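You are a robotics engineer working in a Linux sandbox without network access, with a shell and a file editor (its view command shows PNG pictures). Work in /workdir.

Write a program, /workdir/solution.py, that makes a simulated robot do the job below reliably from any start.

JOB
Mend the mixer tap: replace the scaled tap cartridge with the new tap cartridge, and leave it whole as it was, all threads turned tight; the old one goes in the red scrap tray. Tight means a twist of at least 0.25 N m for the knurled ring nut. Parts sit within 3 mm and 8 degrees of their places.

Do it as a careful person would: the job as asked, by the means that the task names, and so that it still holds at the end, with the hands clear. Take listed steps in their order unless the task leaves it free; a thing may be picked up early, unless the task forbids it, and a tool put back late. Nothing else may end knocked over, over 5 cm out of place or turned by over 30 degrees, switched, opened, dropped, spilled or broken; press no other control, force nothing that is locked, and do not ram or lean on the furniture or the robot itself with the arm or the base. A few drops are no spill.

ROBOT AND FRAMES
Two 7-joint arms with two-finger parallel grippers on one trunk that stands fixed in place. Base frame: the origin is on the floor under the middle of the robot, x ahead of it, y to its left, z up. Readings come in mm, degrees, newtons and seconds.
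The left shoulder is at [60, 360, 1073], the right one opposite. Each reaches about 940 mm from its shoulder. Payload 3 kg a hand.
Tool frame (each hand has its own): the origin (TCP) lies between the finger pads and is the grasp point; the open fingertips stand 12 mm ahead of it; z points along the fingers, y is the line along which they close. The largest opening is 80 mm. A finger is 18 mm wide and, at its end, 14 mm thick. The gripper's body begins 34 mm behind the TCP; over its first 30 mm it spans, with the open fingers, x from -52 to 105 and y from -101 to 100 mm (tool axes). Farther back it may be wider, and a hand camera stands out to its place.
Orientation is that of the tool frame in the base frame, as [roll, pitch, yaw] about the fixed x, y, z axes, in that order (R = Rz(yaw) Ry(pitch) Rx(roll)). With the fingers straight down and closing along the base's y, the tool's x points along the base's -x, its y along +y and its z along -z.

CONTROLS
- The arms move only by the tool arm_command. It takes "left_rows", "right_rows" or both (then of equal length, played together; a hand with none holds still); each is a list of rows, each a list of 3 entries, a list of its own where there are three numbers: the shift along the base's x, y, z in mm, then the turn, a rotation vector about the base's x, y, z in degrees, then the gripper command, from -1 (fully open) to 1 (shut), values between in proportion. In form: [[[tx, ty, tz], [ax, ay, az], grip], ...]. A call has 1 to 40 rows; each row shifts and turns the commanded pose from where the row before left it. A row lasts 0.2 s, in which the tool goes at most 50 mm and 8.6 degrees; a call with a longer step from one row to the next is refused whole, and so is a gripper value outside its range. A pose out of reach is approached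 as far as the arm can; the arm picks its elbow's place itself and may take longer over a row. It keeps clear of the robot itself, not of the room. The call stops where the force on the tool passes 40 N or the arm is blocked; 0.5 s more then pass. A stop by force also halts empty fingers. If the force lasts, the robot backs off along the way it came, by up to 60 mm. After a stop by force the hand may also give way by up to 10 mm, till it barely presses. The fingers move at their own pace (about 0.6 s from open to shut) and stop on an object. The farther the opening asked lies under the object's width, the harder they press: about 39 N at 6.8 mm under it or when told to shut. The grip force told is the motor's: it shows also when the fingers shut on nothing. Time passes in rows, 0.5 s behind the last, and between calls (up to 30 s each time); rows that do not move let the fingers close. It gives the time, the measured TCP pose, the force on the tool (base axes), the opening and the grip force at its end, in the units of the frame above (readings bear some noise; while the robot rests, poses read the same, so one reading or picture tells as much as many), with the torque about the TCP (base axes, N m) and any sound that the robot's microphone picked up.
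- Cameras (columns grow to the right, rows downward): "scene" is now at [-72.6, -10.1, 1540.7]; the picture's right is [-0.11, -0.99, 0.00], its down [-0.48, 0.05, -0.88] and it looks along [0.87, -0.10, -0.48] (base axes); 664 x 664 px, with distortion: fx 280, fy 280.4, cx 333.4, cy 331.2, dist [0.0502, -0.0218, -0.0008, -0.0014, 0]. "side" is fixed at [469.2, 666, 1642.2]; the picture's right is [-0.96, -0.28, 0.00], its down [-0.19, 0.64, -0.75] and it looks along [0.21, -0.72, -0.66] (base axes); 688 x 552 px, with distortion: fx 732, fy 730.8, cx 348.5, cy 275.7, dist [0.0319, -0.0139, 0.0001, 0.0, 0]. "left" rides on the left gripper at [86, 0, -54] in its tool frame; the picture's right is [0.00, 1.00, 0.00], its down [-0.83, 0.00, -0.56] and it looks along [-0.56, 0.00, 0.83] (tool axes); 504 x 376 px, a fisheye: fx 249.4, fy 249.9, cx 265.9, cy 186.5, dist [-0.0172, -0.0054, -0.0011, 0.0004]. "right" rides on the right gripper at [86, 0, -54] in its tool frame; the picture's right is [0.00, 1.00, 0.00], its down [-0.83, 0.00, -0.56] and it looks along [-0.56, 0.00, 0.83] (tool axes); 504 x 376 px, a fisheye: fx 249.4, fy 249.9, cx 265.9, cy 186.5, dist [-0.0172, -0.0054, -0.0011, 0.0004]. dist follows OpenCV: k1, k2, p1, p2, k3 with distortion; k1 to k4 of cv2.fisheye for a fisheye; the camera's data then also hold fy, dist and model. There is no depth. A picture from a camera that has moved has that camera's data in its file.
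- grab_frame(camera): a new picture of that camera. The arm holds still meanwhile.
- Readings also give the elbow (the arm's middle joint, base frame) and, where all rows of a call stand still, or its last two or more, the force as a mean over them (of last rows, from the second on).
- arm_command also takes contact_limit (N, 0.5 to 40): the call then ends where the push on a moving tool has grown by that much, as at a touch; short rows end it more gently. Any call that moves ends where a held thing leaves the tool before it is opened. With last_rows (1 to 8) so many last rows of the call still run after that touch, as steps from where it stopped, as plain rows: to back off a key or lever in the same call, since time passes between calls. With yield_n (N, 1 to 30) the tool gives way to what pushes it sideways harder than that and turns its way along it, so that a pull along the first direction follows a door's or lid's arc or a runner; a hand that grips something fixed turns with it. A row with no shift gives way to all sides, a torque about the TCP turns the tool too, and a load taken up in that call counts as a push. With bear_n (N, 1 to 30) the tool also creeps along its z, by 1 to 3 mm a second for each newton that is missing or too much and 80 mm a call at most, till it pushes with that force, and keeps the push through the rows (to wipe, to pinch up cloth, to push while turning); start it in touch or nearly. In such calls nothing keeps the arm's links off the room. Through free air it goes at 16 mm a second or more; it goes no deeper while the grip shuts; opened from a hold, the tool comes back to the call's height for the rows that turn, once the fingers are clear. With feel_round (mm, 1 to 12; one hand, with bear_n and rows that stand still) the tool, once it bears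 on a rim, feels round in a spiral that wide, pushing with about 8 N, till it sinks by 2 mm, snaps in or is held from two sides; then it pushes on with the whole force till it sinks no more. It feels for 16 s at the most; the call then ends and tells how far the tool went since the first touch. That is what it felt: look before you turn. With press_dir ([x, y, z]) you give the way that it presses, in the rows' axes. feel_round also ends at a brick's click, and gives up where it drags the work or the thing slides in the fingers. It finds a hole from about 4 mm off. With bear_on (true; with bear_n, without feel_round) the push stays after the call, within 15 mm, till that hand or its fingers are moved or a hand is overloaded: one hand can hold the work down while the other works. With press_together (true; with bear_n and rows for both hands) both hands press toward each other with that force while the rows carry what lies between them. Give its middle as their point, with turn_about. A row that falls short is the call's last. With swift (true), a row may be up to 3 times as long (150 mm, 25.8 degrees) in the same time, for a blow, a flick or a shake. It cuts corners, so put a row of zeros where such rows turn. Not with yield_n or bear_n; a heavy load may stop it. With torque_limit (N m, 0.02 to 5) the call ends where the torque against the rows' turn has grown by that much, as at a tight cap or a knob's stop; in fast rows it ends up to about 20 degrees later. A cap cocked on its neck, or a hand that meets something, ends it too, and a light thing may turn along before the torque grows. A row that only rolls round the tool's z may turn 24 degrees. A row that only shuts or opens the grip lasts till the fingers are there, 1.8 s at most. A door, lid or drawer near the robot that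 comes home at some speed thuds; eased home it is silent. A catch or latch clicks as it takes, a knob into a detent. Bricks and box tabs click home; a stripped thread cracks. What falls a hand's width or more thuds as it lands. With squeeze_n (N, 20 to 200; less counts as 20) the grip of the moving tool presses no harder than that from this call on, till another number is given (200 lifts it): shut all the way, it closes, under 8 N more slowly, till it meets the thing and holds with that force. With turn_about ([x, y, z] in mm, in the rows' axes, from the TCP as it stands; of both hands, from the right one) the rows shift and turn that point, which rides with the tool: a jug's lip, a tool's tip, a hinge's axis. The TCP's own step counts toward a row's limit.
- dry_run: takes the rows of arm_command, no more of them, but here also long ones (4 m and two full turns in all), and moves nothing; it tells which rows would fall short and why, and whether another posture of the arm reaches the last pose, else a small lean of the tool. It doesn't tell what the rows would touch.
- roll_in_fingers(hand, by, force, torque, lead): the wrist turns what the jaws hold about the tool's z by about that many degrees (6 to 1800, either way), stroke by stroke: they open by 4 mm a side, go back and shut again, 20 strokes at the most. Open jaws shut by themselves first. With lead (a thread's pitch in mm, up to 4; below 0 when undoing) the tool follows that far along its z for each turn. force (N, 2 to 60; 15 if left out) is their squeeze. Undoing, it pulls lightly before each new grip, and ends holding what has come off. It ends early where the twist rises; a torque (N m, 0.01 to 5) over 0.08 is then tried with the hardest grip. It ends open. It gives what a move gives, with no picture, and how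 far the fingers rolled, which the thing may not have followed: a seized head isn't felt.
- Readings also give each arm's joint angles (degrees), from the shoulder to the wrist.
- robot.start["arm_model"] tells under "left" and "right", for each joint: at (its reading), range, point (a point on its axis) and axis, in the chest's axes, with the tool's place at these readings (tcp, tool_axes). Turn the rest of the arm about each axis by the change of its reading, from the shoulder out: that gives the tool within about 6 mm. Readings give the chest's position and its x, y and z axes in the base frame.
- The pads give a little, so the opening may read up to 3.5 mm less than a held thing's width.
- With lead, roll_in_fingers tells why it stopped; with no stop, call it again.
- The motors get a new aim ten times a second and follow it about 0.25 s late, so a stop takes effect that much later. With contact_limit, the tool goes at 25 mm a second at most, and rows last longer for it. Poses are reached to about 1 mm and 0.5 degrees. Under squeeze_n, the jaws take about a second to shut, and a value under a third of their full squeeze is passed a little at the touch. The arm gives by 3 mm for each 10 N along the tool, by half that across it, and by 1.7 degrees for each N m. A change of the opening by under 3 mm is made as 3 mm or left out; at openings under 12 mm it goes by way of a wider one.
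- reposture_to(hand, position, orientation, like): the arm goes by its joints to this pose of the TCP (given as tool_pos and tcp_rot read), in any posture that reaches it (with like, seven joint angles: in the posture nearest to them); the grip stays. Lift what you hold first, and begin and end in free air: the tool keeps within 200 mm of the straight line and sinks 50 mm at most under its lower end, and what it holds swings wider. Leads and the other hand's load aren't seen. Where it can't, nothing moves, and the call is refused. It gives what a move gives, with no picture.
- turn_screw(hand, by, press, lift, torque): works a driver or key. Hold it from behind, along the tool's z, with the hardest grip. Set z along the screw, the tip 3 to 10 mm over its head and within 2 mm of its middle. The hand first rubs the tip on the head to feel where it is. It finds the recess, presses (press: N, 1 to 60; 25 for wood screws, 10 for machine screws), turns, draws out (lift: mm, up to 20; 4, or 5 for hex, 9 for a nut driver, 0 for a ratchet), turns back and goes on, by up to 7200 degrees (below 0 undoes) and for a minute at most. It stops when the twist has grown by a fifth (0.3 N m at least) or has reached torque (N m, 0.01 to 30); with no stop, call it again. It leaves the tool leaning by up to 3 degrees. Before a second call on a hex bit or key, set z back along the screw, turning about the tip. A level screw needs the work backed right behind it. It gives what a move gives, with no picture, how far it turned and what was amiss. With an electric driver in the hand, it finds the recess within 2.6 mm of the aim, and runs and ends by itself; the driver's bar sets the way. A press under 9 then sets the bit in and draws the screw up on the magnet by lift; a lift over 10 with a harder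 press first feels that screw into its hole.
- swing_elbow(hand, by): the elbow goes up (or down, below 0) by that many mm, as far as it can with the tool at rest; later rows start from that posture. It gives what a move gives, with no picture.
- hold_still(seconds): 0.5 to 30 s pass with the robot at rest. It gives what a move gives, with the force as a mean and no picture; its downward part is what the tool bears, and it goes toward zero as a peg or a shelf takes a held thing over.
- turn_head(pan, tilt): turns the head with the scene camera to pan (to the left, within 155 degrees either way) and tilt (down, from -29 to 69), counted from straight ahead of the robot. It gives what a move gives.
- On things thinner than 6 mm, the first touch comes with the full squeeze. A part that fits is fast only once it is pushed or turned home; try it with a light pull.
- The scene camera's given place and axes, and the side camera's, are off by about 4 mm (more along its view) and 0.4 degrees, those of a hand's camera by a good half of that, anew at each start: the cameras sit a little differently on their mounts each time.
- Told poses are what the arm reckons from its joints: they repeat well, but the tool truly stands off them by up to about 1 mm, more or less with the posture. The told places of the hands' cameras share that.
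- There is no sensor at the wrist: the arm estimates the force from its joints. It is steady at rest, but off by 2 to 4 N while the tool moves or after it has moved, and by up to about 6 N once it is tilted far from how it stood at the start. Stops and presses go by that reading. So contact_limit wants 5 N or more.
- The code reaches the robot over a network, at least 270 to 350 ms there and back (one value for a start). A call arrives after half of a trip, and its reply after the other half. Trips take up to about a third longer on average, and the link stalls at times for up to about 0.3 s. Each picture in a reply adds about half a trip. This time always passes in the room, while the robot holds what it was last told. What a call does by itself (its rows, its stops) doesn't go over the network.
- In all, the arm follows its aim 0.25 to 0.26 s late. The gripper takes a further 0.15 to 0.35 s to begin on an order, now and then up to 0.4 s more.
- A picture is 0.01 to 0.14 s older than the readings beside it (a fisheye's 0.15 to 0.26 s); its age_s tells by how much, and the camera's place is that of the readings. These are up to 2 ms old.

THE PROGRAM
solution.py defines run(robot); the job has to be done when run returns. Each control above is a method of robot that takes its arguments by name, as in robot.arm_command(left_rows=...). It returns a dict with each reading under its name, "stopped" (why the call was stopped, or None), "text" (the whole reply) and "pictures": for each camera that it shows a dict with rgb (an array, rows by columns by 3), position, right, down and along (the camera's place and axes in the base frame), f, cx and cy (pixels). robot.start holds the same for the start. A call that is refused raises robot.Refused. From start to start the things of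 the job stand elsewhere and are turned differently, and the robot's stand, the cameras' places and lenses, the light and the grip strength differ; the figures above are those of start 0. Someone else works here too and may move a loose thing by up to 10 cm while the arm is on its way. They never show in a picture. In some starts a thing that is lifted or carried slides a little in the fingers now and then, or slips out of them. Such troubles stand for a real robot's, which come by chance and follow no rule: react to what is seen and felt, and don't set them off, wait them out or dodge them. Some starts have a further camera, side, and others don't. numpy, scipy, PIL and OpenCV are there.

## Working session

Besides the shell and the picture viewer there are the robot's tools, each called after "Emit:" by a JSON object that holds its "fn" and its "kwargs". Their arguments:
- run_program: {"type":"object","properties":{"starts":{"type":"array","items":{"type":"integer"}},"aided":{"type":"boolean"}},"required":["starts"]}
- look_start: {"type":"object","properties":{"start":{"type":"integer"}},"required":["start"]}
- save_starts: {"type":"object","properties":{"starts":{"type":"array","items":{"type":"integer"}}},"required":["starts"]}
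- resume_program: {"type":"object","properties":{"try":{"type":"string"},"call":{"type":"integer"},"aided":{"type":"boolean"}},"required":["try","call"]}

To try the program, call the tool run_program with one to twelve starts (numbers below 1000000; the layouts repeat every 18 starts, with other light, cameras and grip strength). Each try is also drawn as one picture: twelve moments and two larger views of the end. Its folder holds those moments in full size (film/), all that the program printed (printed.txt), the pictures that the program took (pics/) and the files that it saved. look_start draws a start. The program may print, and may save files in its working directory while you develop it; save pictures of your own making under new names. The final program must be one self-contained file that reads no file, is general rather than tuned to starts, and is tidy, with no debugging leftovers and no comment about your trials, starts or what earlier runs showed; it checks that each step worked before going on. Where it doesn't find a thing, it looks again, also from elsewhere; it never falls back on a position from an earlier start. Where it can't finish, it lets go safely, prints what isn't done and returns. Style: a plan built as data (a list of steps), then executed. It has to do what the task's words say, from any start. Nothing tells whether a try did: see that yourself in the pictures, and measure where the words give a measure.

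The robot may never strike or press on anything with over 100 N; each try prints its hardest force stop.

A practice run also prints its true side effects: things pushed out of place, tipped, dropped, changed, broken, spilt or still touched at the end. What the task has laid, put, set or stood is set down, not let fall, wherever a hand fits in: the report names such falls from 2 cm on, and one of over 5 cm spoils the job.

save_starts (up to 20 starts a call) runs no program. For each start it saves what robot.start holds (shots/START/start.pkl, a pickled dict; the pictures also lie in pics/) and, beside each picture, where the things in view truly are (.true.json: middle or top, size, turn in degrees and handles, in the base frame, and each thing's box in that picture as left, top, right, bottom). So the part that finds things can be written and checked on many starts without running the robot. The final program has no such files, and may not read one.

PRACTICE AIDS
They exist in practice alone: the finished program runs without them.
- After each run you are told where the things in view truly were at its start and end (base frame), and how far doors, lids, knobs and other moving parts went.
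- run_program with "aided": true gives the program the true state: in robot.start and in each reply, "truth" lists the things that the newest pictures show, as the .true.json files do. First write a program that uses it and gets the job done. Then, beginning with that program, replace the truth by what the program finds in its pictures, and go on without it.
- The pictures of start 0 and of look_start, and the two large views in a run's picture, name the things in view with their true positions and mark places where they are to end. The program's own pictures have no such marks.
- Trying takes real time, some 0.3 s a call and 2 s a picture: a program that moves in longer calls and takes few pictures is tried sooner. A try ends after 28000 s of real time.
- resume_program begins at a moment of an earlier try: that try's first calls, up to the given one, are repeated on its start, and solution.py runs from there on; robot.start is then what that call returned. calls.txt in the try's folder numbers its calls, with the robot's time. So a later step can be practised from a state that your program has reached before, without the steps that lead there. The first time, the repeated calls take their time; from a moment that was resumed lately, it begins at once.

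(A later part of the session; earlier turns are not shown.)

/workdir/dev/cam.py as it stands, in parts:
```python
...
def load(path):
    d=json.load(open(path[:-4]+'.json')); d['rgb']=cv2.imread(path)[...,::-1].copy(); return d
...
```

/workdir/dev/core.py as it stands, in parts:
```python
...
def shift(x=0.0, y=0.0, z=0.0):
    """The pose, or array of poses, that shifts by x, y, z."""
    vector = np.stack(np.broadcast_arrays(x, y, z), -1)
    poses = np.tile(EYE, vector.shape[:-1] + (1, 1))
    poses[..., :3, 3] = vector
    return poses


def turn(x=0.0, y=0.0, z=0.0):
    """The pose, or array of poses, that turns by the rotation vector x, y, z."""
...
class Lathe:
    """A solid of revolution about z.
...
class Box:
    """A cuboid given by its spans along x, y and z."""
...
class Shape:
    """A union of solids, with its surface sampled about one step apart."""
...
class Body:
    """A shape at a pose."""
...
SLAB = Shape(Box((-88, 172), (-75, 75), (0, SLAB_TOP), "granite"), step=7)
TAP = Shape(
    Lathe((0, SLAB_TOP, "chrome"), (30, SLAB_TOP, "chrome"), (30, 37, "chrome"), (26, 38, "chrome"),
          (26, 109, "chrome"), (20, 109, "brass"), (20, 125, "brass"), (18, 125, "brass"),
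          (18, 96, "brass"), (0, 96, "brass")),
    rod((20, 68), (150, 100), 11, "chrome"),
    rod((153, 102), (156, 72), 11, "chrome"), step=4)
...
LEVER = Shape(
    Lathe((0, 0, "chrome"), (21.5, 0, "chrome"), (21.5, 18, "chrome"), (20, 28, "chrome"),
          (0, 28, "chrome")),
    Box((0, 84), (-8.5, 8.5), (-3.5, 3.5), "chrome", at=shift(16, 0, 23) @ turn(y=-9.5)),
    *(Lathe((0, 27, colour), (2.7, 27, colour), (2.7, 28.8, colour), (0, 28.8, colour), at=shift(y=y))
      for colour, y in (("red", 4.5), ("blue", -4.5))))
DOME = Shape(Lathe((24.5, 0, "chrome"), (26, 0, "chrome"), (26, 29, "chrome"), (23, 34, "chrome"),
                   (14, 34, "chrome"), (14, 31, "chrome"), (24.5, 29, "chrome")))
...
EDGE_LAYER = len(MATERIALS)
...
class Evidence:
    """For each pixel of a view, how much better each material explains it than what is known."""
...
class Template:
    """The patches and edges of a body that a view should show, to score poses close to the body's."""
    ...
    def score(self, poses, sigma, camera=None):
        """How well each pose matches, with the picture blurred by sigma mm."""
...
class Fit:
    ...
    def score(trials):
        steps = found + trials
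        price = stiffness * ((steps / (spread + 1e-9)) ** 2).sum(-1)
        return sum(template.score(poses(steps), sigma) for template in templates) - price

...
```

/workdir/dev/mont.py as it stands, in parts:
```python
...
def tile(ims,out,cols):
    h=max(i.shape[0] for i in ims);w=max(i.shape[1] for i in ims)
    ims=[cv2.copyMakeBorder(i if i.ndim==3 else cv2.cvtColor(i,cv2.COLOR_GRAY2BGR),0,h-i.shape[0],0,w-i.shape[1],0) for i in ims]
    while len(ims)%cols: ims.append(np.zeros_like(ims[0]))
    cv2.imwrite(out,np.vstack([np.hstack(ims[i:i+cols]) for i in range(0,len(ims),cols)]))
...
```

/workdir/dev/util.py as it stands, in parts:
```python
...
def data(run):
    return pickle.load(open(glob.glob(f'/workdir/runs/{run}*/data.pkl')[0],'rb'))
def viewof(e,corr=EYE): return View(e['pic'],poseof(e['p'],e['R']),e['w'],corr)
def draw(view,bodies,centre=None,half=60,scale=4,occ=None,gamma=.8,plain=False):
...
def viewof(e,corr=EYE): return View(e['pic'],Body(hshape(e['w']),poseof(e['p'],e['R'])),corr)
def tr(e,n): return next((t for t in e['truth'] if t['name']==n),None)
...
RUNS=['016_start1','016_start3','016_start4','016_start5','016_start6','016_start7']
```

```bash
cd /workdir/dev; for f in t4.py t5.py t6.py; do echo "#### $f"; cat $f; done; cat lib.py; cat e13.py; cat mont.py pr.sh
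```

```text
#### t4.py
from util import *
np.set_printoptions(precision=2,suppress=True,linewidth=150)
out={}
for run in RUNS:
    d=data(run); T=shift(*d['T'],910)@turn(z=90+d['base'])
    for k,(dx,hs) in enumerate(((3,0),(-3,0),(3,4))):
        T0=T@shift(dx,-dx)@turn(z=dx/3)
        ev=[Evidence(viewof(e)) for e in d['log'] if e['tag']=='tap']
        B=[Body(SLAB,T0),Body(TAP,T0),Body(DOME,T0@shift(z=109)),Body(LEVER,T0@shift(z=147))]
        t=time.time(); c,P=calibrate(ev,B,hs); D=invert(T)@P
        print(run,'cam',c[:3,3],turn_between(EYE,c),'tap',D[:3,3],turn_between(EYE,D)[2:],round(time.time()-t,1))
        if k==0: out[run]=(c,P)
    e=d['log'][1]; print('   told',(invert(poseof(e['p'],e['R']))@viewof(e).told)[:3,3])
pickle.dump(out,open('calib.pkl','wb'))
#### t5.py
from util import *
np.set_printoptions(precision=2,suppress=True,linewidth=150)
C=pickle.load(open('calib.pkl','rb')); ims=[]
SE={'tap lever':(LEVER,147),'tap dome':(DOME,109),'knurled ring nut':(NUT,113.5),'scaled tap cartridge':(OLD_CARTRIDGE,96),'new tap cartridge':(NEW_CARTRIDGE,0)}
for run in RUNS:
    d=data(run); c,T=C[run]
    for e in d['log']:
        k,_,n=e['tag'].partition(' ')
        if k not in('held','seated') or n=='scaled tap cartridge': continue
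        if k=='held' and n=='knurled ring nut': continue
        sh,z=SE[n]; v=viewof(e,c); tool=v.hand.pose
        s={'tap lever':19,'tap dome':25,'knurled ring nut':21,'new tap cartridge':50.5}[n]
        P=tool@DOWN@shift(z=-s)@turn(z=180 if n=='tap lever' else 90)
        if n=='new tap cartridge': P=shift(*P[:3,3])@turn(z=tr(e,n)['yaw']+180)
        known=[Body(SLAB,T),Body(TAP,T)]
        E=Evidence(v,known); t=time.time()
        f=refine(Body(sh,P),[E],[2,1,2,2,3,0,3 if n in('tap lever','new tap cartridge') else 0],axes=tool,stiffness=.5)
        D=invert(P)@f.body.pose
        print(run,e['tag'],'d',(invert(tool)@f.body.pose)[:3,3]-[0,0,s],turn_between(EYE,D),'q %.2f s %.0f t %.2f'%(f.quality,f.score,time.time()-t), 'w',e['w'])
        if run in('016_start3','016_start7'): ims.append(draw(v,[f.body],f.body.middle,85,2.8,occ=[f.body,v.hand]))
tile(ims,'../m.png',4)
#### t6.py
from util import *
np.set_printoptions(precision=2,suppress=True,linewidth=150)
C=pickle.load(open('calib.pkl','rb')); out={}
for run in RUNS:
    d=data(run); c0,_=C[run]; T=shift(*d['T'],910)@turn(z=90+d['base'])
    es=[e for e in d['log'] if e['tag'].split()[0] in('tap','over','seated','stage')]
    vs=[viewof(e,c0) for e in es]
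    x,y=grid(np.arange(-80,165,2.5),np.arange(-68,70,2.5)); S=place(T,np.stack([x,y,0*x+SLAB_TOP],-1))
    occ=[Body(TAP,T),Body(DOME,T@shift(z=109)),Body(LEVER,T@shift(z=147))]
    seen=[~np.any([b.hides(S,v.eye) for b in occ+[v.hand]],0) for v in vs]
    found=np.zeros(7)
    for sg,sp in ((2,1.),(1,.4),(.7,.15)):
        W=[whiten(v.light,sg*250/norm(v.eye-T[:3,3])) for v in vs]
        def score(tr_):
            s=found+tr_; c=c0@shift(*s.T[:3])@turn(*s.T[3:6]); H=shift(z=s.T[6])
            L=np.array([sample(w,*v.pixels(place(invert(v.told@c)@H,S)))*m for v,w,m in zip(vs,W,seen)])
            return ((L.sum(0)**2).sum(-1)-(L**2).sum((0,2)))/len(S)
        found=found+maximise(score,np.array([2,2,2,.25,.25,.25,0])*sp,rounds=14,count=60)
    c=c0@shift(*found[:3])@turn(*found[3:6]); out[run]=(c,T)
    mount=invert(vs[0].hand.pose)@vs[0].told
    print(run,len(vs),'cam',c[:3,3],turn_between(EYE,c),'in tool',(mount@c)[:3,3],'score',score(np.zeros((1,7))))
pickle.dump(out,open('calib2.pkl','wb'))
import numpy as np, cv2, json, pickle
from scipy.spatial.transform import Rotation as Rot
def R_of(rpy): return Rot.from_euler('xyz',rpy,degrees=True).as_matrix()
def Rz(a): return Rot.from_euler('z',a,degrees=True).as_matrix()
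DOWN=np.diag([-1.,1,-1])
def down(yaw=0,pitch=0): return Rz(yaw)@Rot.from_euler('y',-pitch,degrees=True).as_matrix()@DOWN
def g_of(w): return float(np.clip(1-w/40,-1,1))
class Arm:
    def __init__(s,robot,hand,state):
        s.r=robot;s.h=hand;s.st=state;s.grip=g_of(s.get('opening'))
        if abs(s.get('finger_force'))>5: s.grip=1.0
    def get(s,k): return s.st['last'][f'{s.h}_{k}']
    @property
    def p(s): return np.array(s.get('tool_pos'),float)
    @property
    def R(s): return R_of(s.get('tcp_rot'))
    def note(s,o,tag=''):
        if f'{s.h}_tool_pos' in o: s.st['last']=o
        print(tag,'t',o.get('t'),s.h,s.get('tool_pos'),s.get('tcp_rot'),'F',s.get('force'),'T',s.get('ft_torque'),'open',s.get('opening'),s.get('finger_force'),'STOP' if o.get('stopped') else '',(o.get('stopped') or '')[:110])
        ex=[l for l in o['text'].split('\n') if not l.startswith(('left_','right_','t:','chest','head','left joints','right joints','stops so far','stopped in'))]
        if ex: print('     ',ex)
        return o
    def rows(s,rows,tag='',**k):
        return s.note(s.r.arm_command(**{s.h+'_rows':rows},**k),tag)
    def go(s,p=None,R=None,grip=None,step=40,turn=8,tag='go',hold=0,**k):
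        if grip is not None: s.grip=grip
        d=(np.array(p,float)-s.p) if p is not None else np.zeros(3)
        w=Rot.from_matrix(R@s.R.T).as_rotvec(degrees=True) if R is not None else np.zeros(3)
        n=max(1,int(np.ceil(max(np.linalg.norm(d)/step,np.linalg.norm(w)/turn))))
        rows=[[(d/n).tolist(),(w/n).tolist(),s.grip]]*n+[[[0,0,0],[0,0,0],s.grip]]*hold
        while rows:
            o=s.rows(rows[:40],tag,**k);rows=rows[40:]
            if o['stopped']:break
        return o
    def by(s,d,**k): return s.go(s.p+np.array(d,float),**k)
    def jaws(s,w,**k):
        s.grip=g_of(w); return s.rows([[[0,0,0],[0,0,0],s.grip]],'jaws',**k)
    def pic(s,cam=None):
        return s.r.grab_frame(camera=cam or s.h)['pictures'][cam or s.h]
def setup(robot):
    st={'last':robot.start}
    return Arm(robot,'left',st),Arm(robot,'right',st)
def truth(o,name):
    for t in o.get('truth',[]):
        if t['name']==name: return t
def show(o,*names):
    for t in o.get('truth',[]):
        if any(n in t['name'] for n in names): print('   TRUE',t['name'],t.get('centre'),t.get('yaw'),t.get('tilt'),t.get('foot_top_z'))
Z=[0,0,0]
def look(A,*n):
    o=A.r.grab_frame(camera=A.h); show(o,*n); return o
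def fine(A,p,R,tol=.35):
    for i in range(4):
        if np.abs(A.p-p).max()<tol: break
        A.go(p,R,tag='fine')
class Drop(Exception): pass
def chk(o):
    if o['stopped'] and 'left the tool' in o['stopped']: raise Drop()
def park(L,P,z,yaw,w=70):
    chk(L.go([*P,L.p[2]],down(yaw),step=25))
    chk(L.go([*P,z+15],down(yaw)))
    L.go([*P,z-8],down(yaw),contact_limit=6,step=2)
    L.pic()
    L.jaws(w); L.by([0,0,60]); look(L,'tap','nut')
    L.go([*P,1130],down(yaw))
def where(A,name):
    for cam in (A.h,'scene','side'):
        t=truth(A.r.grab_frame(camera=cam),name)
        if t: return t
def fetch(L,name,h,yaw,w,dest,dyaw,hub=0):
    for k in range(5):
        L.jaws(w)
        t=where(L,name); print(t)
        if t['tilt']>5: raise Drop()
        P=t['centre'][:2]; z=t['foot_top_z'][0]
        try:
            L.go([*P,1120],down(yaw)); L.go([*P,z+80],down(yaw)); L.pic(); L.go([*P,z+h],down(yaw),step=15); L.jaws(0); L.pic()
            chk(L.go([*P,1115],down(yaw),step=25)); chk(L.go([*dest,1115],down(dyaw),step=25)); look(L,name); return
        except Drop: print('drop'); L.go([*L.p[:2],1120])
def run(robot):
    L,R=setup(robot)
    d=truth(robot.start,'tap dome'); T=np.array(d['centre'][:2]); base=d['yaw']+90
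    rng=np.random.default_rng(int(abs(L.p.sum())*10))
    at=lambda z,c=T:[c[0],c[1],z]
    off=lambda dx,dy:T+Rz(base)[:2,:2]@[dx,dy]
    D=lambda y,p=0:down(base+y,p)
    log=[]
    def pic(tag,A=L):
        o=robot.grab_frame(camera=A.h); log.append(dict(tag=tag,pic=o['pictures'][A.h],truth=o['truth'],p=A.p,R=A.R,w=A.get('opening'),hand=A.h,q=A.get('joint angles'))); return o
    def save(): pickle.dump(dict(log=log,T=T,base=base,start=robot.start),open('data.pkl','wb'))
    L.go([L.p[0],L.p[1],1200],D(0)); L.go(at(1200,off(-150,0))); pic('over'); L.go(at(1125,off(-100,0)))
    for y in (60,0,-90): L.go(at(1125),D(y),turn=20 if y!=60 else 8); pic('tap')
    def views(name):
        t=None
        L.jaws(80); L.go(at(1130,L.p)); L.go(at(1130,L.p),D(0)); L.go(at(1130,off(-40,120)),D(0)); t=truth(pic('search'),name)
        t=t or where(L,name)
        if not t or t['centre'][2]<900 or np.hypot(t['centre'][0]-60,t['centre'][1]-360)>780 or t['centre'][0]>T[0]+110: print('LOST',name,t); return
        c=np.array(t['centre']); print('LIES',t)
        dt=c[:2]-T; near=np.hypot(*(c[:2]-off(0,70)))<230
        z=max(c[2]+75,1070 if near else 0) if np.hypot(*dt)>40 else 1125
        if np.hypot(*dt)<160: z=max(z,1095)
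        L.go(at(1130,c)); L.go(at(z,c),D(20)); pic('part '+name); L.go(at(z,c),D(-70),turn=20); pic('part '+name); L.go(at(1130,c),D(0))
    def toss(name,k):
        spots=[(0,330),(0,230),(-45,70),(20,-50),(0,420)]
        P=off(*spots[k]); z=1085 if k in (1,2,3) else 1040
        y=rng.uniform(-40,20); th=rng.uniform(45,70) if k in (0,4) else rng.uniform(20,45)
        if k in (2,3): z=1105
        chk(L.go(at(1115,P),D(y),step=25)); chk(L.go(at(z+15,P),D(y,th))); L.jaws(80); L.go(at(1130,P),D(0))
    def take(name,z,yaw,w,k,unscrew=False):
        L.go(at(1125),D(yaw)); L.jaws(w); pic('stage '+name); L.go(at(z+15),D(yaw),step=20); L.go(at(z),D(yaw),step=5); L.jaws(0); pic('seated '+name)
        if unscrew:
            for i in range(8):
                L.jaws(58); L.go(at(z),D(-130),turn=20); L.jaws(0); L.rows([[[0,0,.083],[0,0,20],1]]*9,'undo')
            L.jaws(58); L.go(at(z),D(0),turn=20); L.jaws(0); pic('free '+name)
        try:
            chk(L.by([0,0,16],step=3)); chk(L.go(at(1115 if z<1050 else 1135),step=20)); pic('held '+name); toss(name,k)
        except Drop: print('SLIP')
        views(name); save()
    ks=rng.permutation(5)
    take('tap lever',1076,-90,65,ks[0]); take('tap dome',1044,0,72,ks[1]); take('knurled ring nut',1044.5,0,66,ks[2],True); take('scaled tap cartridge',1056.5,0,50,ks[3])
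    L.go(at(1110),D(0)); pic('stage empty')
    t=truth(robot.start,'new tap cartridge')
    if t and np.hypot(t['centre'][0]-60,t['centre'][1]-360)<790 and t['centre'][0]<T[0]:
        c=t['centre']; L.go(at(1110,c),D(0)); L.go(at(1050,c),D(0)); pic('part new tap cartridge'); L.go(at(1050,c),D(-70),turn=20); pic('part new tap cartridge'); L.go(at(1050,c),D(0),turn=20)
        if np.hypot(*(c[:2]-T))>135 or c[0]<T[0]-100:
          try:
            L.jaws(50); L.go(at(960.5,c),D(0),step=10); L.jaws(0); chk(L.go(at(1115,c))); pic('held new tap cartridge'); toss('new',ks[4])
          except Drop: print('SLIP')
          views('new tap cartridge')
    L.go(at(1130,off(-40,120)),D(0)); pic('search'); save()
import sys,cv2,numpy as np,glob,os
def mont(files,out,cols=3,scale=1.0,crop=None):
    ims=[]
    for f in files:
        i=cv2.imread(f)
        if crop: i=i[crop[1]:crop[3],crop[0]:crop[2]]
        i=cv2.resize(i,None,fx=scale,fy=scale,interpolation=cv2.INTER_CUBIC if scale>1 else cv2.INTER_AREA)
        cv2.putText(i,f.split('/')[-3][:14]+' '+os.path.basename(f)[:-4],(4,14),0,0.45,(0,255,255),1); ims.append(i)
    tile(ims,out,cols)
def tile(ims,out,cols):
    h=max(i.shape[0] for i in ims);w=max(i.shape[1] for i in ims)
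    ims=[cv2.copyMakeBorder(i if i.ndim==3 else cv2.cvtColor(i,cv2.COLOR_GRAY2BGR),0,h-i.shape[0],0,w-i.shape[1],0) for i in ims]
    while len(ims)%cols: ims.append(np.zeros_like(ims[0]))
    cv2.imwrite(out,np.vstack([np.hstack(ims[i:i+cols]) for i in range(0,len(ims),cols)]))
if __name__=='__main__':
    import argparse
    a=argparse.ArgumentParser();a.add_argument('files',nargs='+');a.add_argument('-c',type=int,default=3);a.add_argument('-s',type=float,default=1);a.add_argument('-r',type=int,nargs=4);a.add_argument('-o',default='/workdir/m.png')
    a=a.parse_args();mont(a.files,a.o,a.c,a.s,a.r)
#!/bin/bash
grep -v -e '^ *\["stopped' -e "^ *\\['stops so far" /workdir/runs/$1*/printed.txt | sed 's/ q \[[^]]*\]//; s/STOP stopped in row/STOP/; s/the force on the tool changed.*/contact/' | cut -c1-${2:-200}
```

```bash
cd /workdir/dev; cat src/*.py > core.py; cat > t7.py <<'E'
from util import *
C=pickle.load(open('calib2.pkl','rb')); ims=[]
for run in RUNS[1:2]:
    d=data(run); c,T=C[run]
    for e in d['log']:
        if e['tag'] in('tap','over'):
            v=viewof(e,c)
            B=[Body(SLAB,T),Body(TAP,T),Body(DOME,T@shift(z=109)),Body(LEVER,T@shift(z=147))]
            ims.append(draw(v,B,scale=2))
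tile(ims,'../m.png',2)
E
rm -f ../m.png; python t7.py; python - <<'E'
import json,glob
for f in glob.glob('/workdir/shots/0/pics/*scene*.true.json')+glob.glob('/workdir/start0/pics/*scene*.true.json'):
    print(f); print(open(f).read()[:3000])
E
```

```text
/workdir/shots/0/pics/000_scene.true.json
{"time_s": 0.0, "things": [{"name": "new tap cartridge", "centre": [621.0, 25.0, 945.0], "size": [35.0, 37.0, 70.0], "yaw": -126.0, "tilt": 0, "foot_top_z": [910.0, 980.0], "box": [292, 382, 304, 404]}, {"name": "tap dome", "centre": [698.0, 150.0, 1036.0], "size": [52.0, 52.0, 34.0], "yaw": -90.0, "tilt": 0, "foot_top_z": [1019.0, 1053.0], "box": [248, 351, 266, 366]}, {"name": "tap lever", "centre": [698.0, 189.0, 1077.0], "size": [122.0, 43.0, 40.0], "yaw": -90.0, "tilt": 0, "foot_top_z": [1057.0, 1098.0], "box": [220, 341, 263, 355]}, {"name": "tray", "top": [622.0, -149.0, 914.0], "size": [104.0, 134.0], "yaw": -79.0}]}
```

View /workdir/m.png

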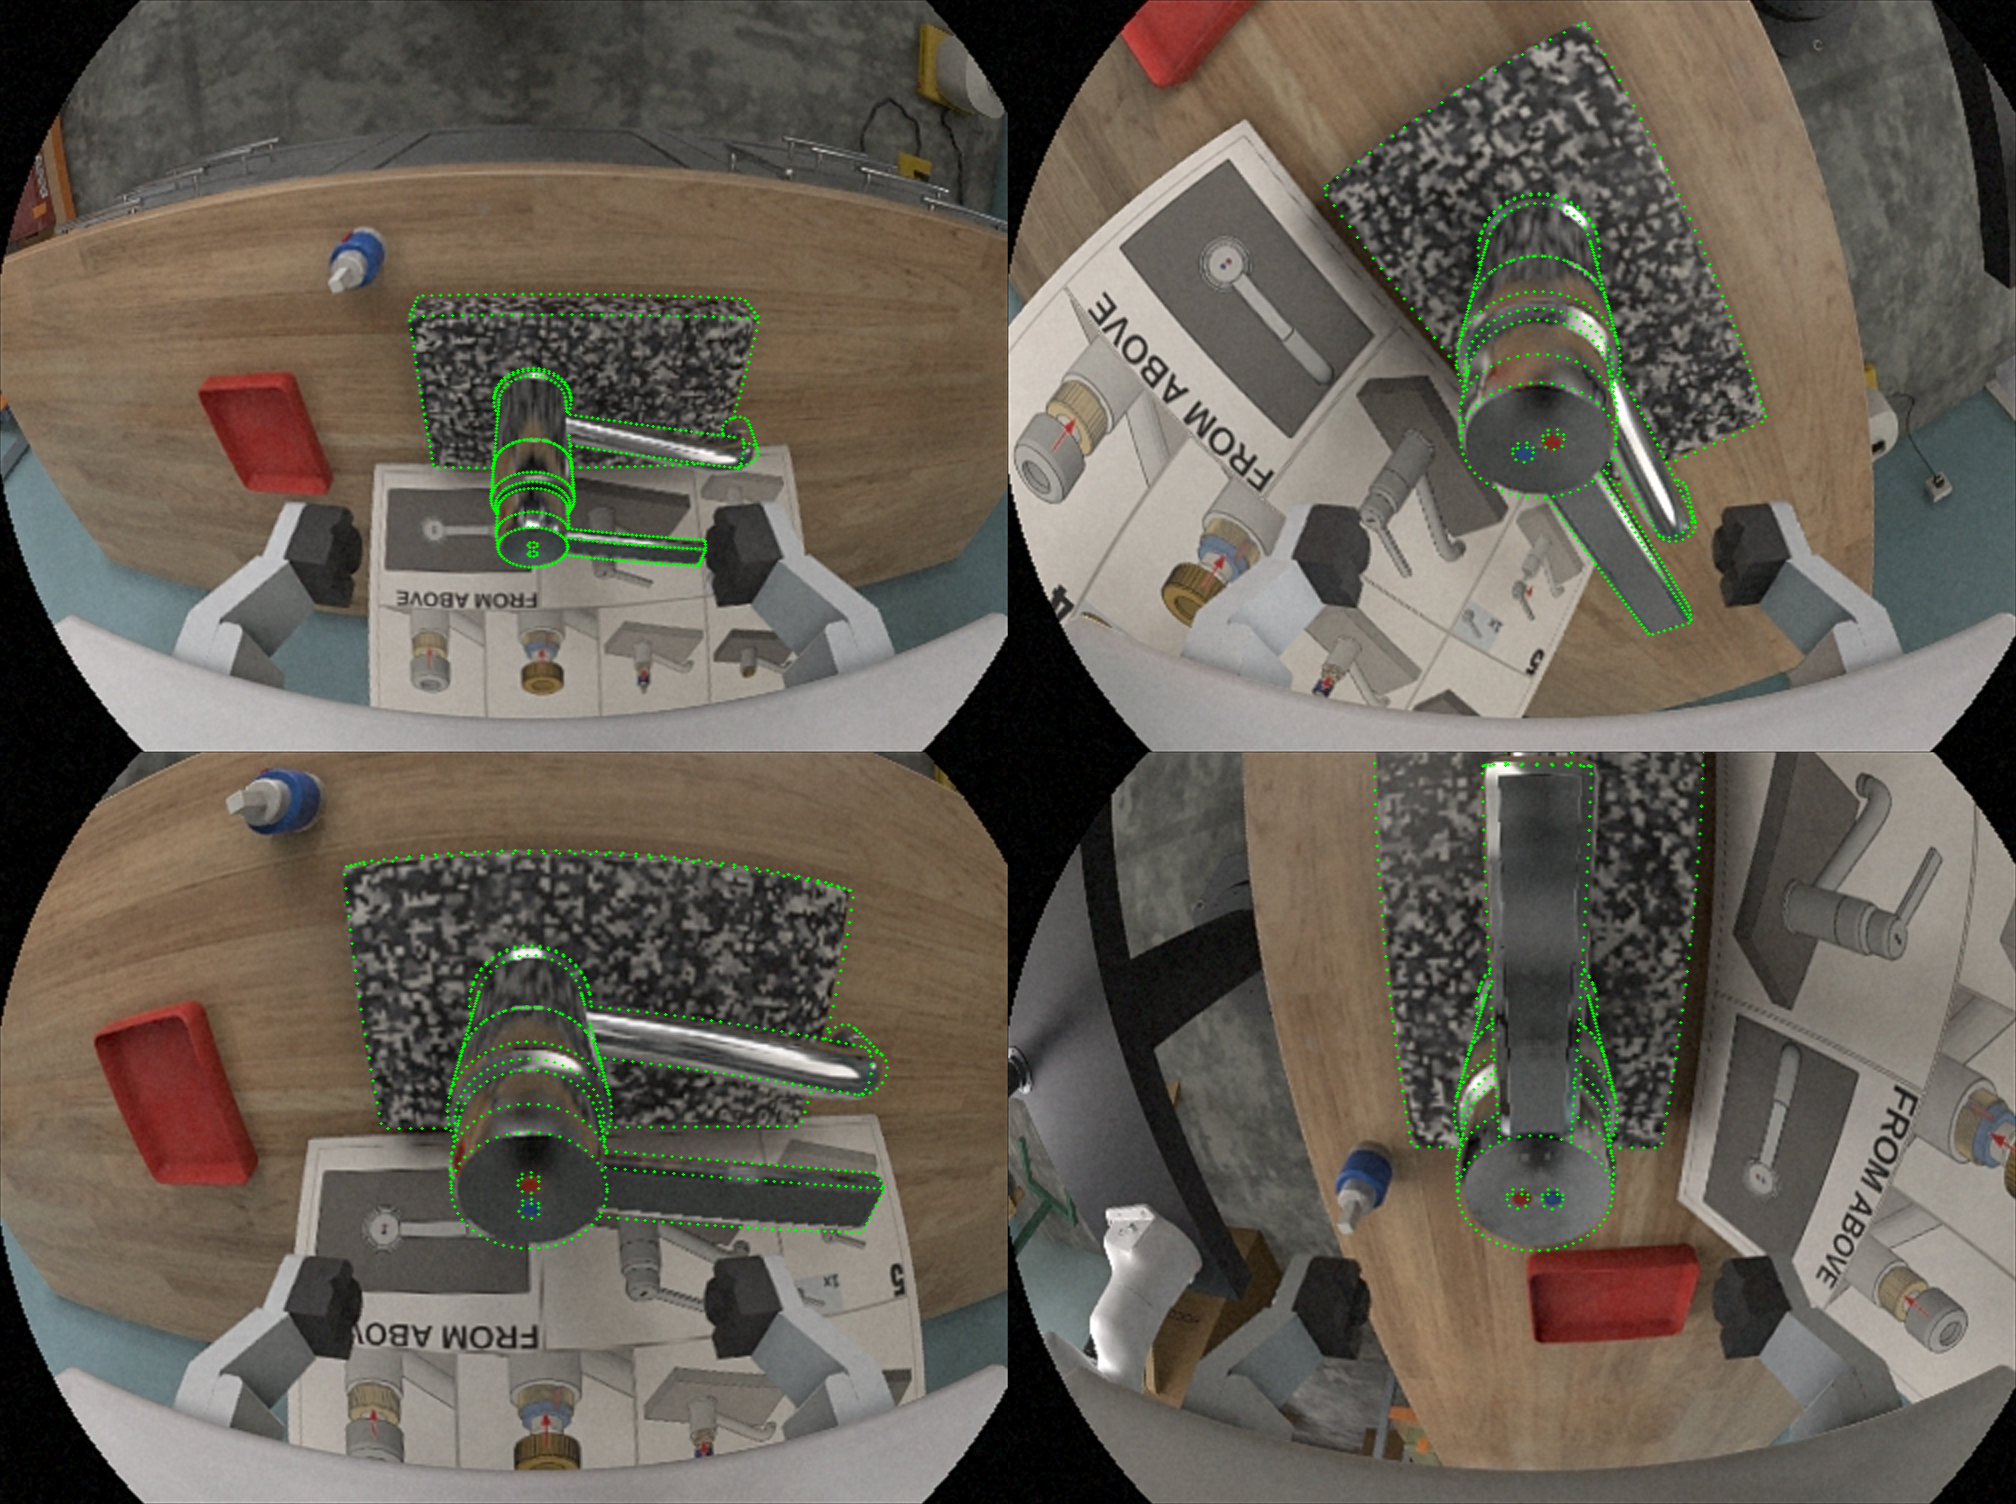

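```bash
cd /workdir/dev; cat > t8.py <<'E'
from util import *
np.set_printoptions(precision=2,suppress=True,linewidth=150)
C=pickle.load(open('calib2.pkl','rb'))
EV=[]
for run in RUNS:
    d=data(run); c,T=C[run]
    for e in d['log']:
        if e['tag'] in('tap','over'): EV.append((Evidence(viewof(e,c)),T))
def edge_score(make,z,sig=.5):
    sh=make; s=0
    for E,T in EV:
        B=Body(sh,T@shift(z=z))
        occ=[E.view.hand,Body(SLAB,T),Body(TAP,T),Body(DOME,T@shift(z=109)),Body(LEVER,T@shift(z=147))]
        occ=[o for o in occ if o.shape is not SKIP]
        t=Template(B,E,1,occ); m=t.layer>=EDGE_LAYER
        t.weights=t.weights*m; t.toll=t.toll*1.0
        s+=t.score(B.pose[None],sig)[0]
    return s/len(EV)
def scan(fn,p,z,steps,rounds=2):
    p=dict(p)
    for r in range(rounds):
        for k,st in steps.items():
            vals=p[k]+st*np.arange(-3,4)/(r+1); sc=[edge_score(fn(**{**p,k:v}),z) for v in vals]
            p[k]=vals[int(np.argmax(sc))]; print(k,round(p[k],2),np.array(sc),flush=True)
    return p
SKIP=SLAB
print(scan(lambda a,b,c,d,h:Shape(Box((a,b),(c,d),(0,h),'granite'),step=7),dict(a=-88,b=172,c=-75,d=75,h=34),0,dict(a=1,b=1,c=1,d=1,h=1)))
SKIP=LEVER
def lever(r,r2,h1,h,L,w,t,z,a): return Shape(Lathe((0,0,'chrome'),(r,0,'chrome'),(r,h1,'chrome'),(r2,h,'chrome'),(0,h,'chrome')),Box((0,L),(-w,w),(-t,t),'chrome',at=shift(16,0,z)@turn(y=-a)))
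print(scan(lever,dict(r=21.5,r2=20,h1=18,h=28,L=84,w=8.5,t=3.5,z=23,a=9.5),147,dict(r2=.5,h=.5,r=.5,h1=2,L=1,w=.4,t=.4,z=.6,a=.5)))
E
time python t8.py
```

```text
a -90.0 [40.3  42.08 41.8  38.98 35.79 34.61 34.82]
b 169.0 [44.52 44.49 43.55 42.08 41.67 40.43 39.46]
c -75.0 [35.99 38.82 43.01 44.52 43.71 40.2  36.62]
d 75.0 [28.52 35.29 41.63 44.52 41.52 32.97 25.77]
h 33.0 [41.84 44.25 45.21 44.52 42.24 38.58 34.2 ]
a -89.5 [41.44 43.   44.39 45.21 45.23 44.31 42.64]
b 170.0 [44.05 44.46 44.87 45.23 45.41 45.43 45.31]
c -75.5 [43.66 45.29 46.17 45.43 44.59 43.05 41.16]
d 75.0 [38.46 41.66 44.23 46.17 45.28 42.58 38.6 ]
h 32.5 [44.72 45.7  46.2  46.17 45.68 44.68 43.21]
{'a': np.float64(-89.5), 'b': np.float64(170.0), 'c': np.float64(-75.5), 'd': np.float64(75.0), 'h': np.float64(32.5)}
r2 18.5 [24.82 24.45 22.92 21.14 19.43 18.2  17.19]
h 27.5 [24.31 25.04 25.27 24.82 23.59 22.17 20.77]
r 21.0 [24.85 25.78 26.07 25.27 23.9  22.6  21.54]
h1 24.0 [26.48 26.46 26.07 26.07 26.02 26.55 27.37]
L 84.0 [26.43 26.93 27.28 27.37 26.86 26.2  25.97]
w 7.3 [27.93 27.88 27.69 27.37 26.57 25.02 22.93]
t 2.3 [28.52 28.32 28.27 27.93 27.25 26.54 25.62]
z 23.0 [25.92 27.1  28.27 28.52 28.28 27.38 25.87]
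a 9.5 [27.27 27.87 28.32 28.52 28.37 27.94 27.22]
r2 18.5 [27.34 27.96 28.09 28.52 28.16 27.76 26.79]
h 26.75 [29.09 28.93 28.51 28.52 28.17 27.21 26.89]
r 21.25 [27.49 28.24 28.33 29.09 29.63 28.83 28.39]
h1 25.0 [26.67 27.29 27.78 29.63 29.78 27.86 26.23]
L 84.0 [29.29 29.5  29.7  29.78 29.76 29.53 29.26]
w 7.9 [29.78 29.77 29.74 29.78 29.95 30.22 30.59]
t 1.7 [31.02 30.73 30.55 30.59 30.52 30.21 29.87]
z 23.0 [30.03 30.58 30.87 31.02 30.91 30.88 30.64]
a 9.5 [30.46 30.72 30.9  31.02 31.   30.93 30.76]
{'r': np.float64(21.25), 'r2': np.float64(18.5), 'h1': np.float64(25.0), 'h': np.float64(26.75), 'L': np.float64(84.0), 'w': np.float64(7.9), 't': np.float64(1.6999999999999997), 'z': np.float64(23.0), 'a': np.float64(9.5)}
real	0m42.829s
user	0m42.241s
sys	0m0.696s
```

```bash
cd /workdir/dev; cat > t7.py <<'E'
from util import *
C=pickle.load(open('calib2.pkl','rb')); ims=[]
for run in RUNS:
    d=data(run); c,T=C[run]
    for e in d['log']:
        if e['tag']=='part tap lever':
            v=viewof(e,c); t=tr(e,'tap lever'); print(run,t)
            ims.append(draw(v,[],t['centre'],80,3,plain=True))
tile(ims,'../m.png',4)
E
rm -f ../m.png; python t7.py
```

```text
016_start1 {'name': 'tap lever', 'centre': [763.0, 452.0, 927.0], 'size': [122.0, 43.0, 40.0], 'yaw': -43.0, 'tilt': 90, 'foot_top_z': [898.0, 955.0]}
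016_start1 {'name': 'tap lever', 'centre': [763.0, 452.0, 927.0], 'size': [122.0, 43.0, 40.0], 'yaw': -43.0, 'tilt': 90, 'foot_top_z': [898.0, 955.0]}
016_start3 {'name': 'tap lever', 'centre': [672.0, 38.0, 955.0], 'size': [122.0, 43.0, 40.0], 'yaw': 12.0, 'tilt': 24, 'foot_top_z': [910.0, 1000.0]}
016_start3 {'name': 'tap lever', 'centre': [672.0, 38.0, 955.0], 'size': [122.0, 43.0, 40.0], 'yaw': 12.0, 'tilt': 24, 'foot_top_z': [910.0, 1000.0]}
016_start4 {'name': 'tap lever', 'centre': [601.0, 253.0, 923.0], 'size': [122.0, 43.0, 40.0], 'yaw': 5.0, 'tilt': 174, 'foot_top_z': [896.0, 950.0]}
016_start4 {'name': 'tap lever', 'centre': [601.0, 253.0, 923.0], 'size': [122.0, 43.0, 40.0], 'yaw': 5.0, 'tilt': 174, 'foot_top_z': [896.0, 950.0]}
016_start7 {'name': 'tap lever', 'centre': [710.0, 432.0, 930.0], 'size': [122.0, 43.0, 40.0], 'yaw': -3.0, 'tilt': 0, 'foot_top_z': [910.0, 950.0]}
016_start7 {'name': 'tap lever', 'centre': [710.0, 432.0, 930.0], 'size': [122.0, 43.0, 40.0], 'yaw': -3.0, 'tilt': 0, 'foot_top_z': [910.0, 950.0]}
```

View /workdir/m.png

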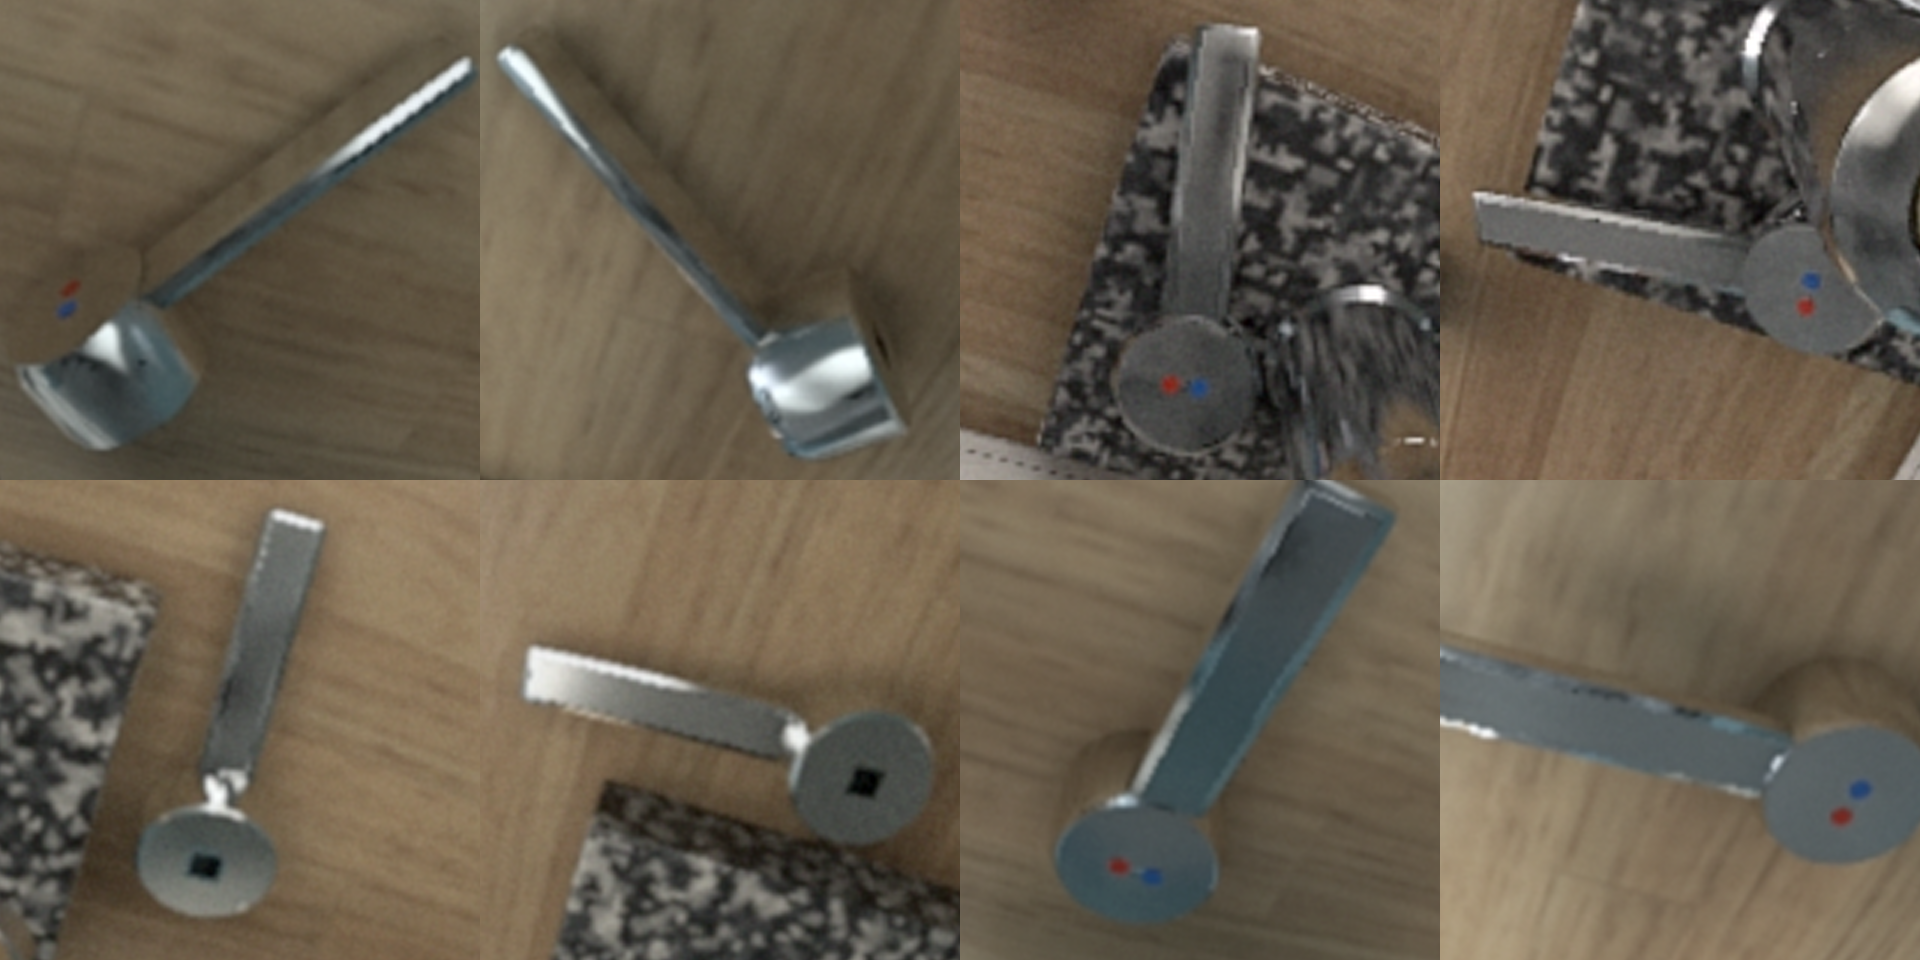

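```bash
cd /workdir/dev; cat > t7.py <<'E'
from util import *
C=pickle.load(open('calib2.pkl','rb')); ims=[]
for run in RUNS:
    d=data(run); c,T=C[run]
    for e in d['log']:
        if e['tag'] in('stage tap dome','seated tap dome') and run in RUNS[1:3] or e['tag']=='part tap dome':
            v=viewof(e,c); t=tr(e,'tap dome'); print(run,e['tag'],t)
            B=[Body(DOME,T@shift(z=109))] if e['tag'][0]=='s' else []
            ims.append(draw(v,B,t['centre'],60 if e['tag'][:2]!='se' else 80,4 if e['tag'][:2]!='se' else 3))
tile(ims[:12],'../m.png',4)
E
rm -f ../m.png; python t7.py
```

```text
016_start3 stage tap dome {'name': 'tap dome', 'centre': [698.0, 100.0, 1036.0], 'size': [52.0, 52.0, 34.0], 'yaw': -90.0, 'tilt': 0, 'foot_top_z': [1019.0, 1053.0]}
016_start3 seated tap dome {'name': 'tap dome', 'centre': [698.0, 100.0, 1036.0], 'size': [52.0, 52.0, 34.0], 'yaw': -90.0, 'tilt': 0, 'foot_top_z': [1019.0, 1053.0]}
016_start3 part tap dome {'name': 'tap dome', 'centre': [711.0, 328.0, 927.0], 'size': [52.0, 52.0, 34.0], 'yaw': -96.0, 'tilt': 0, 'foot_top_z': [910.0, 944.0]}
016_start3 part tap dome {'name': 'tap dome', 'centre': [711.0, 328.0, 927.0], 'size': [52.0, 52.0, 34.0], 'yaw': -96.0, 'tilt': 0, 'foot_top_z': [910.0, 944.0]}
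016_start4 stage tap dome {'name': 'tap dome', 'centre': [648.0, 50.0, 1036.0], 'size': [52.0, 52.0, 34.0], 'yaw': -90.0, 'tilt': 0, 'foot_top_z': [1019.0, 1053.0]}
016_start4 seated tap dome {'name': 'tap dome', 'centre': [648.0, 50.0, 1036.0], 'size': [52.0, 52.0, 34.0], 'yaw': -90.0, 'tilt': 0, 'foot_top_z': [1019.0, 1053.0]}
016_start6 part tap dome {'name': 'tap dome', 'centre': [563.0, 503.0, 927.0], 'size': [52.0, 52.0, 34.0], 'yaw': -119.0, 'tilt': 0, 'foot_top_z': [910.0, 944.0]}
016_start6 part tap dome {'name': 'tap dome', 'centre': [563.0, 503.0, 927.0], 'size': [52.0, 52.0, 34.0], 'yaw': -119.0, 'tilt': 0, 'foot_top_z': [910.0, 944.0]}
016_start7 part tap dome {'name': 'tap dome', 'centre': [583.0, 579.0, 927.0], 'size': [52.0, 52.0, 34.0], 'yaw': -117.0, 'tilt': 180, 'foot_top_z': [910.0, 944.0]}
016_start7 part tap dome {'name': 'tap dome', 'centre': [583.0, 579.0, 927.0], 'size': [52.0, 52.0, 34.0], 'yaw': -117.0, 'tilt': 180, 'foot_top_z': [910.0, 944.0]}
```

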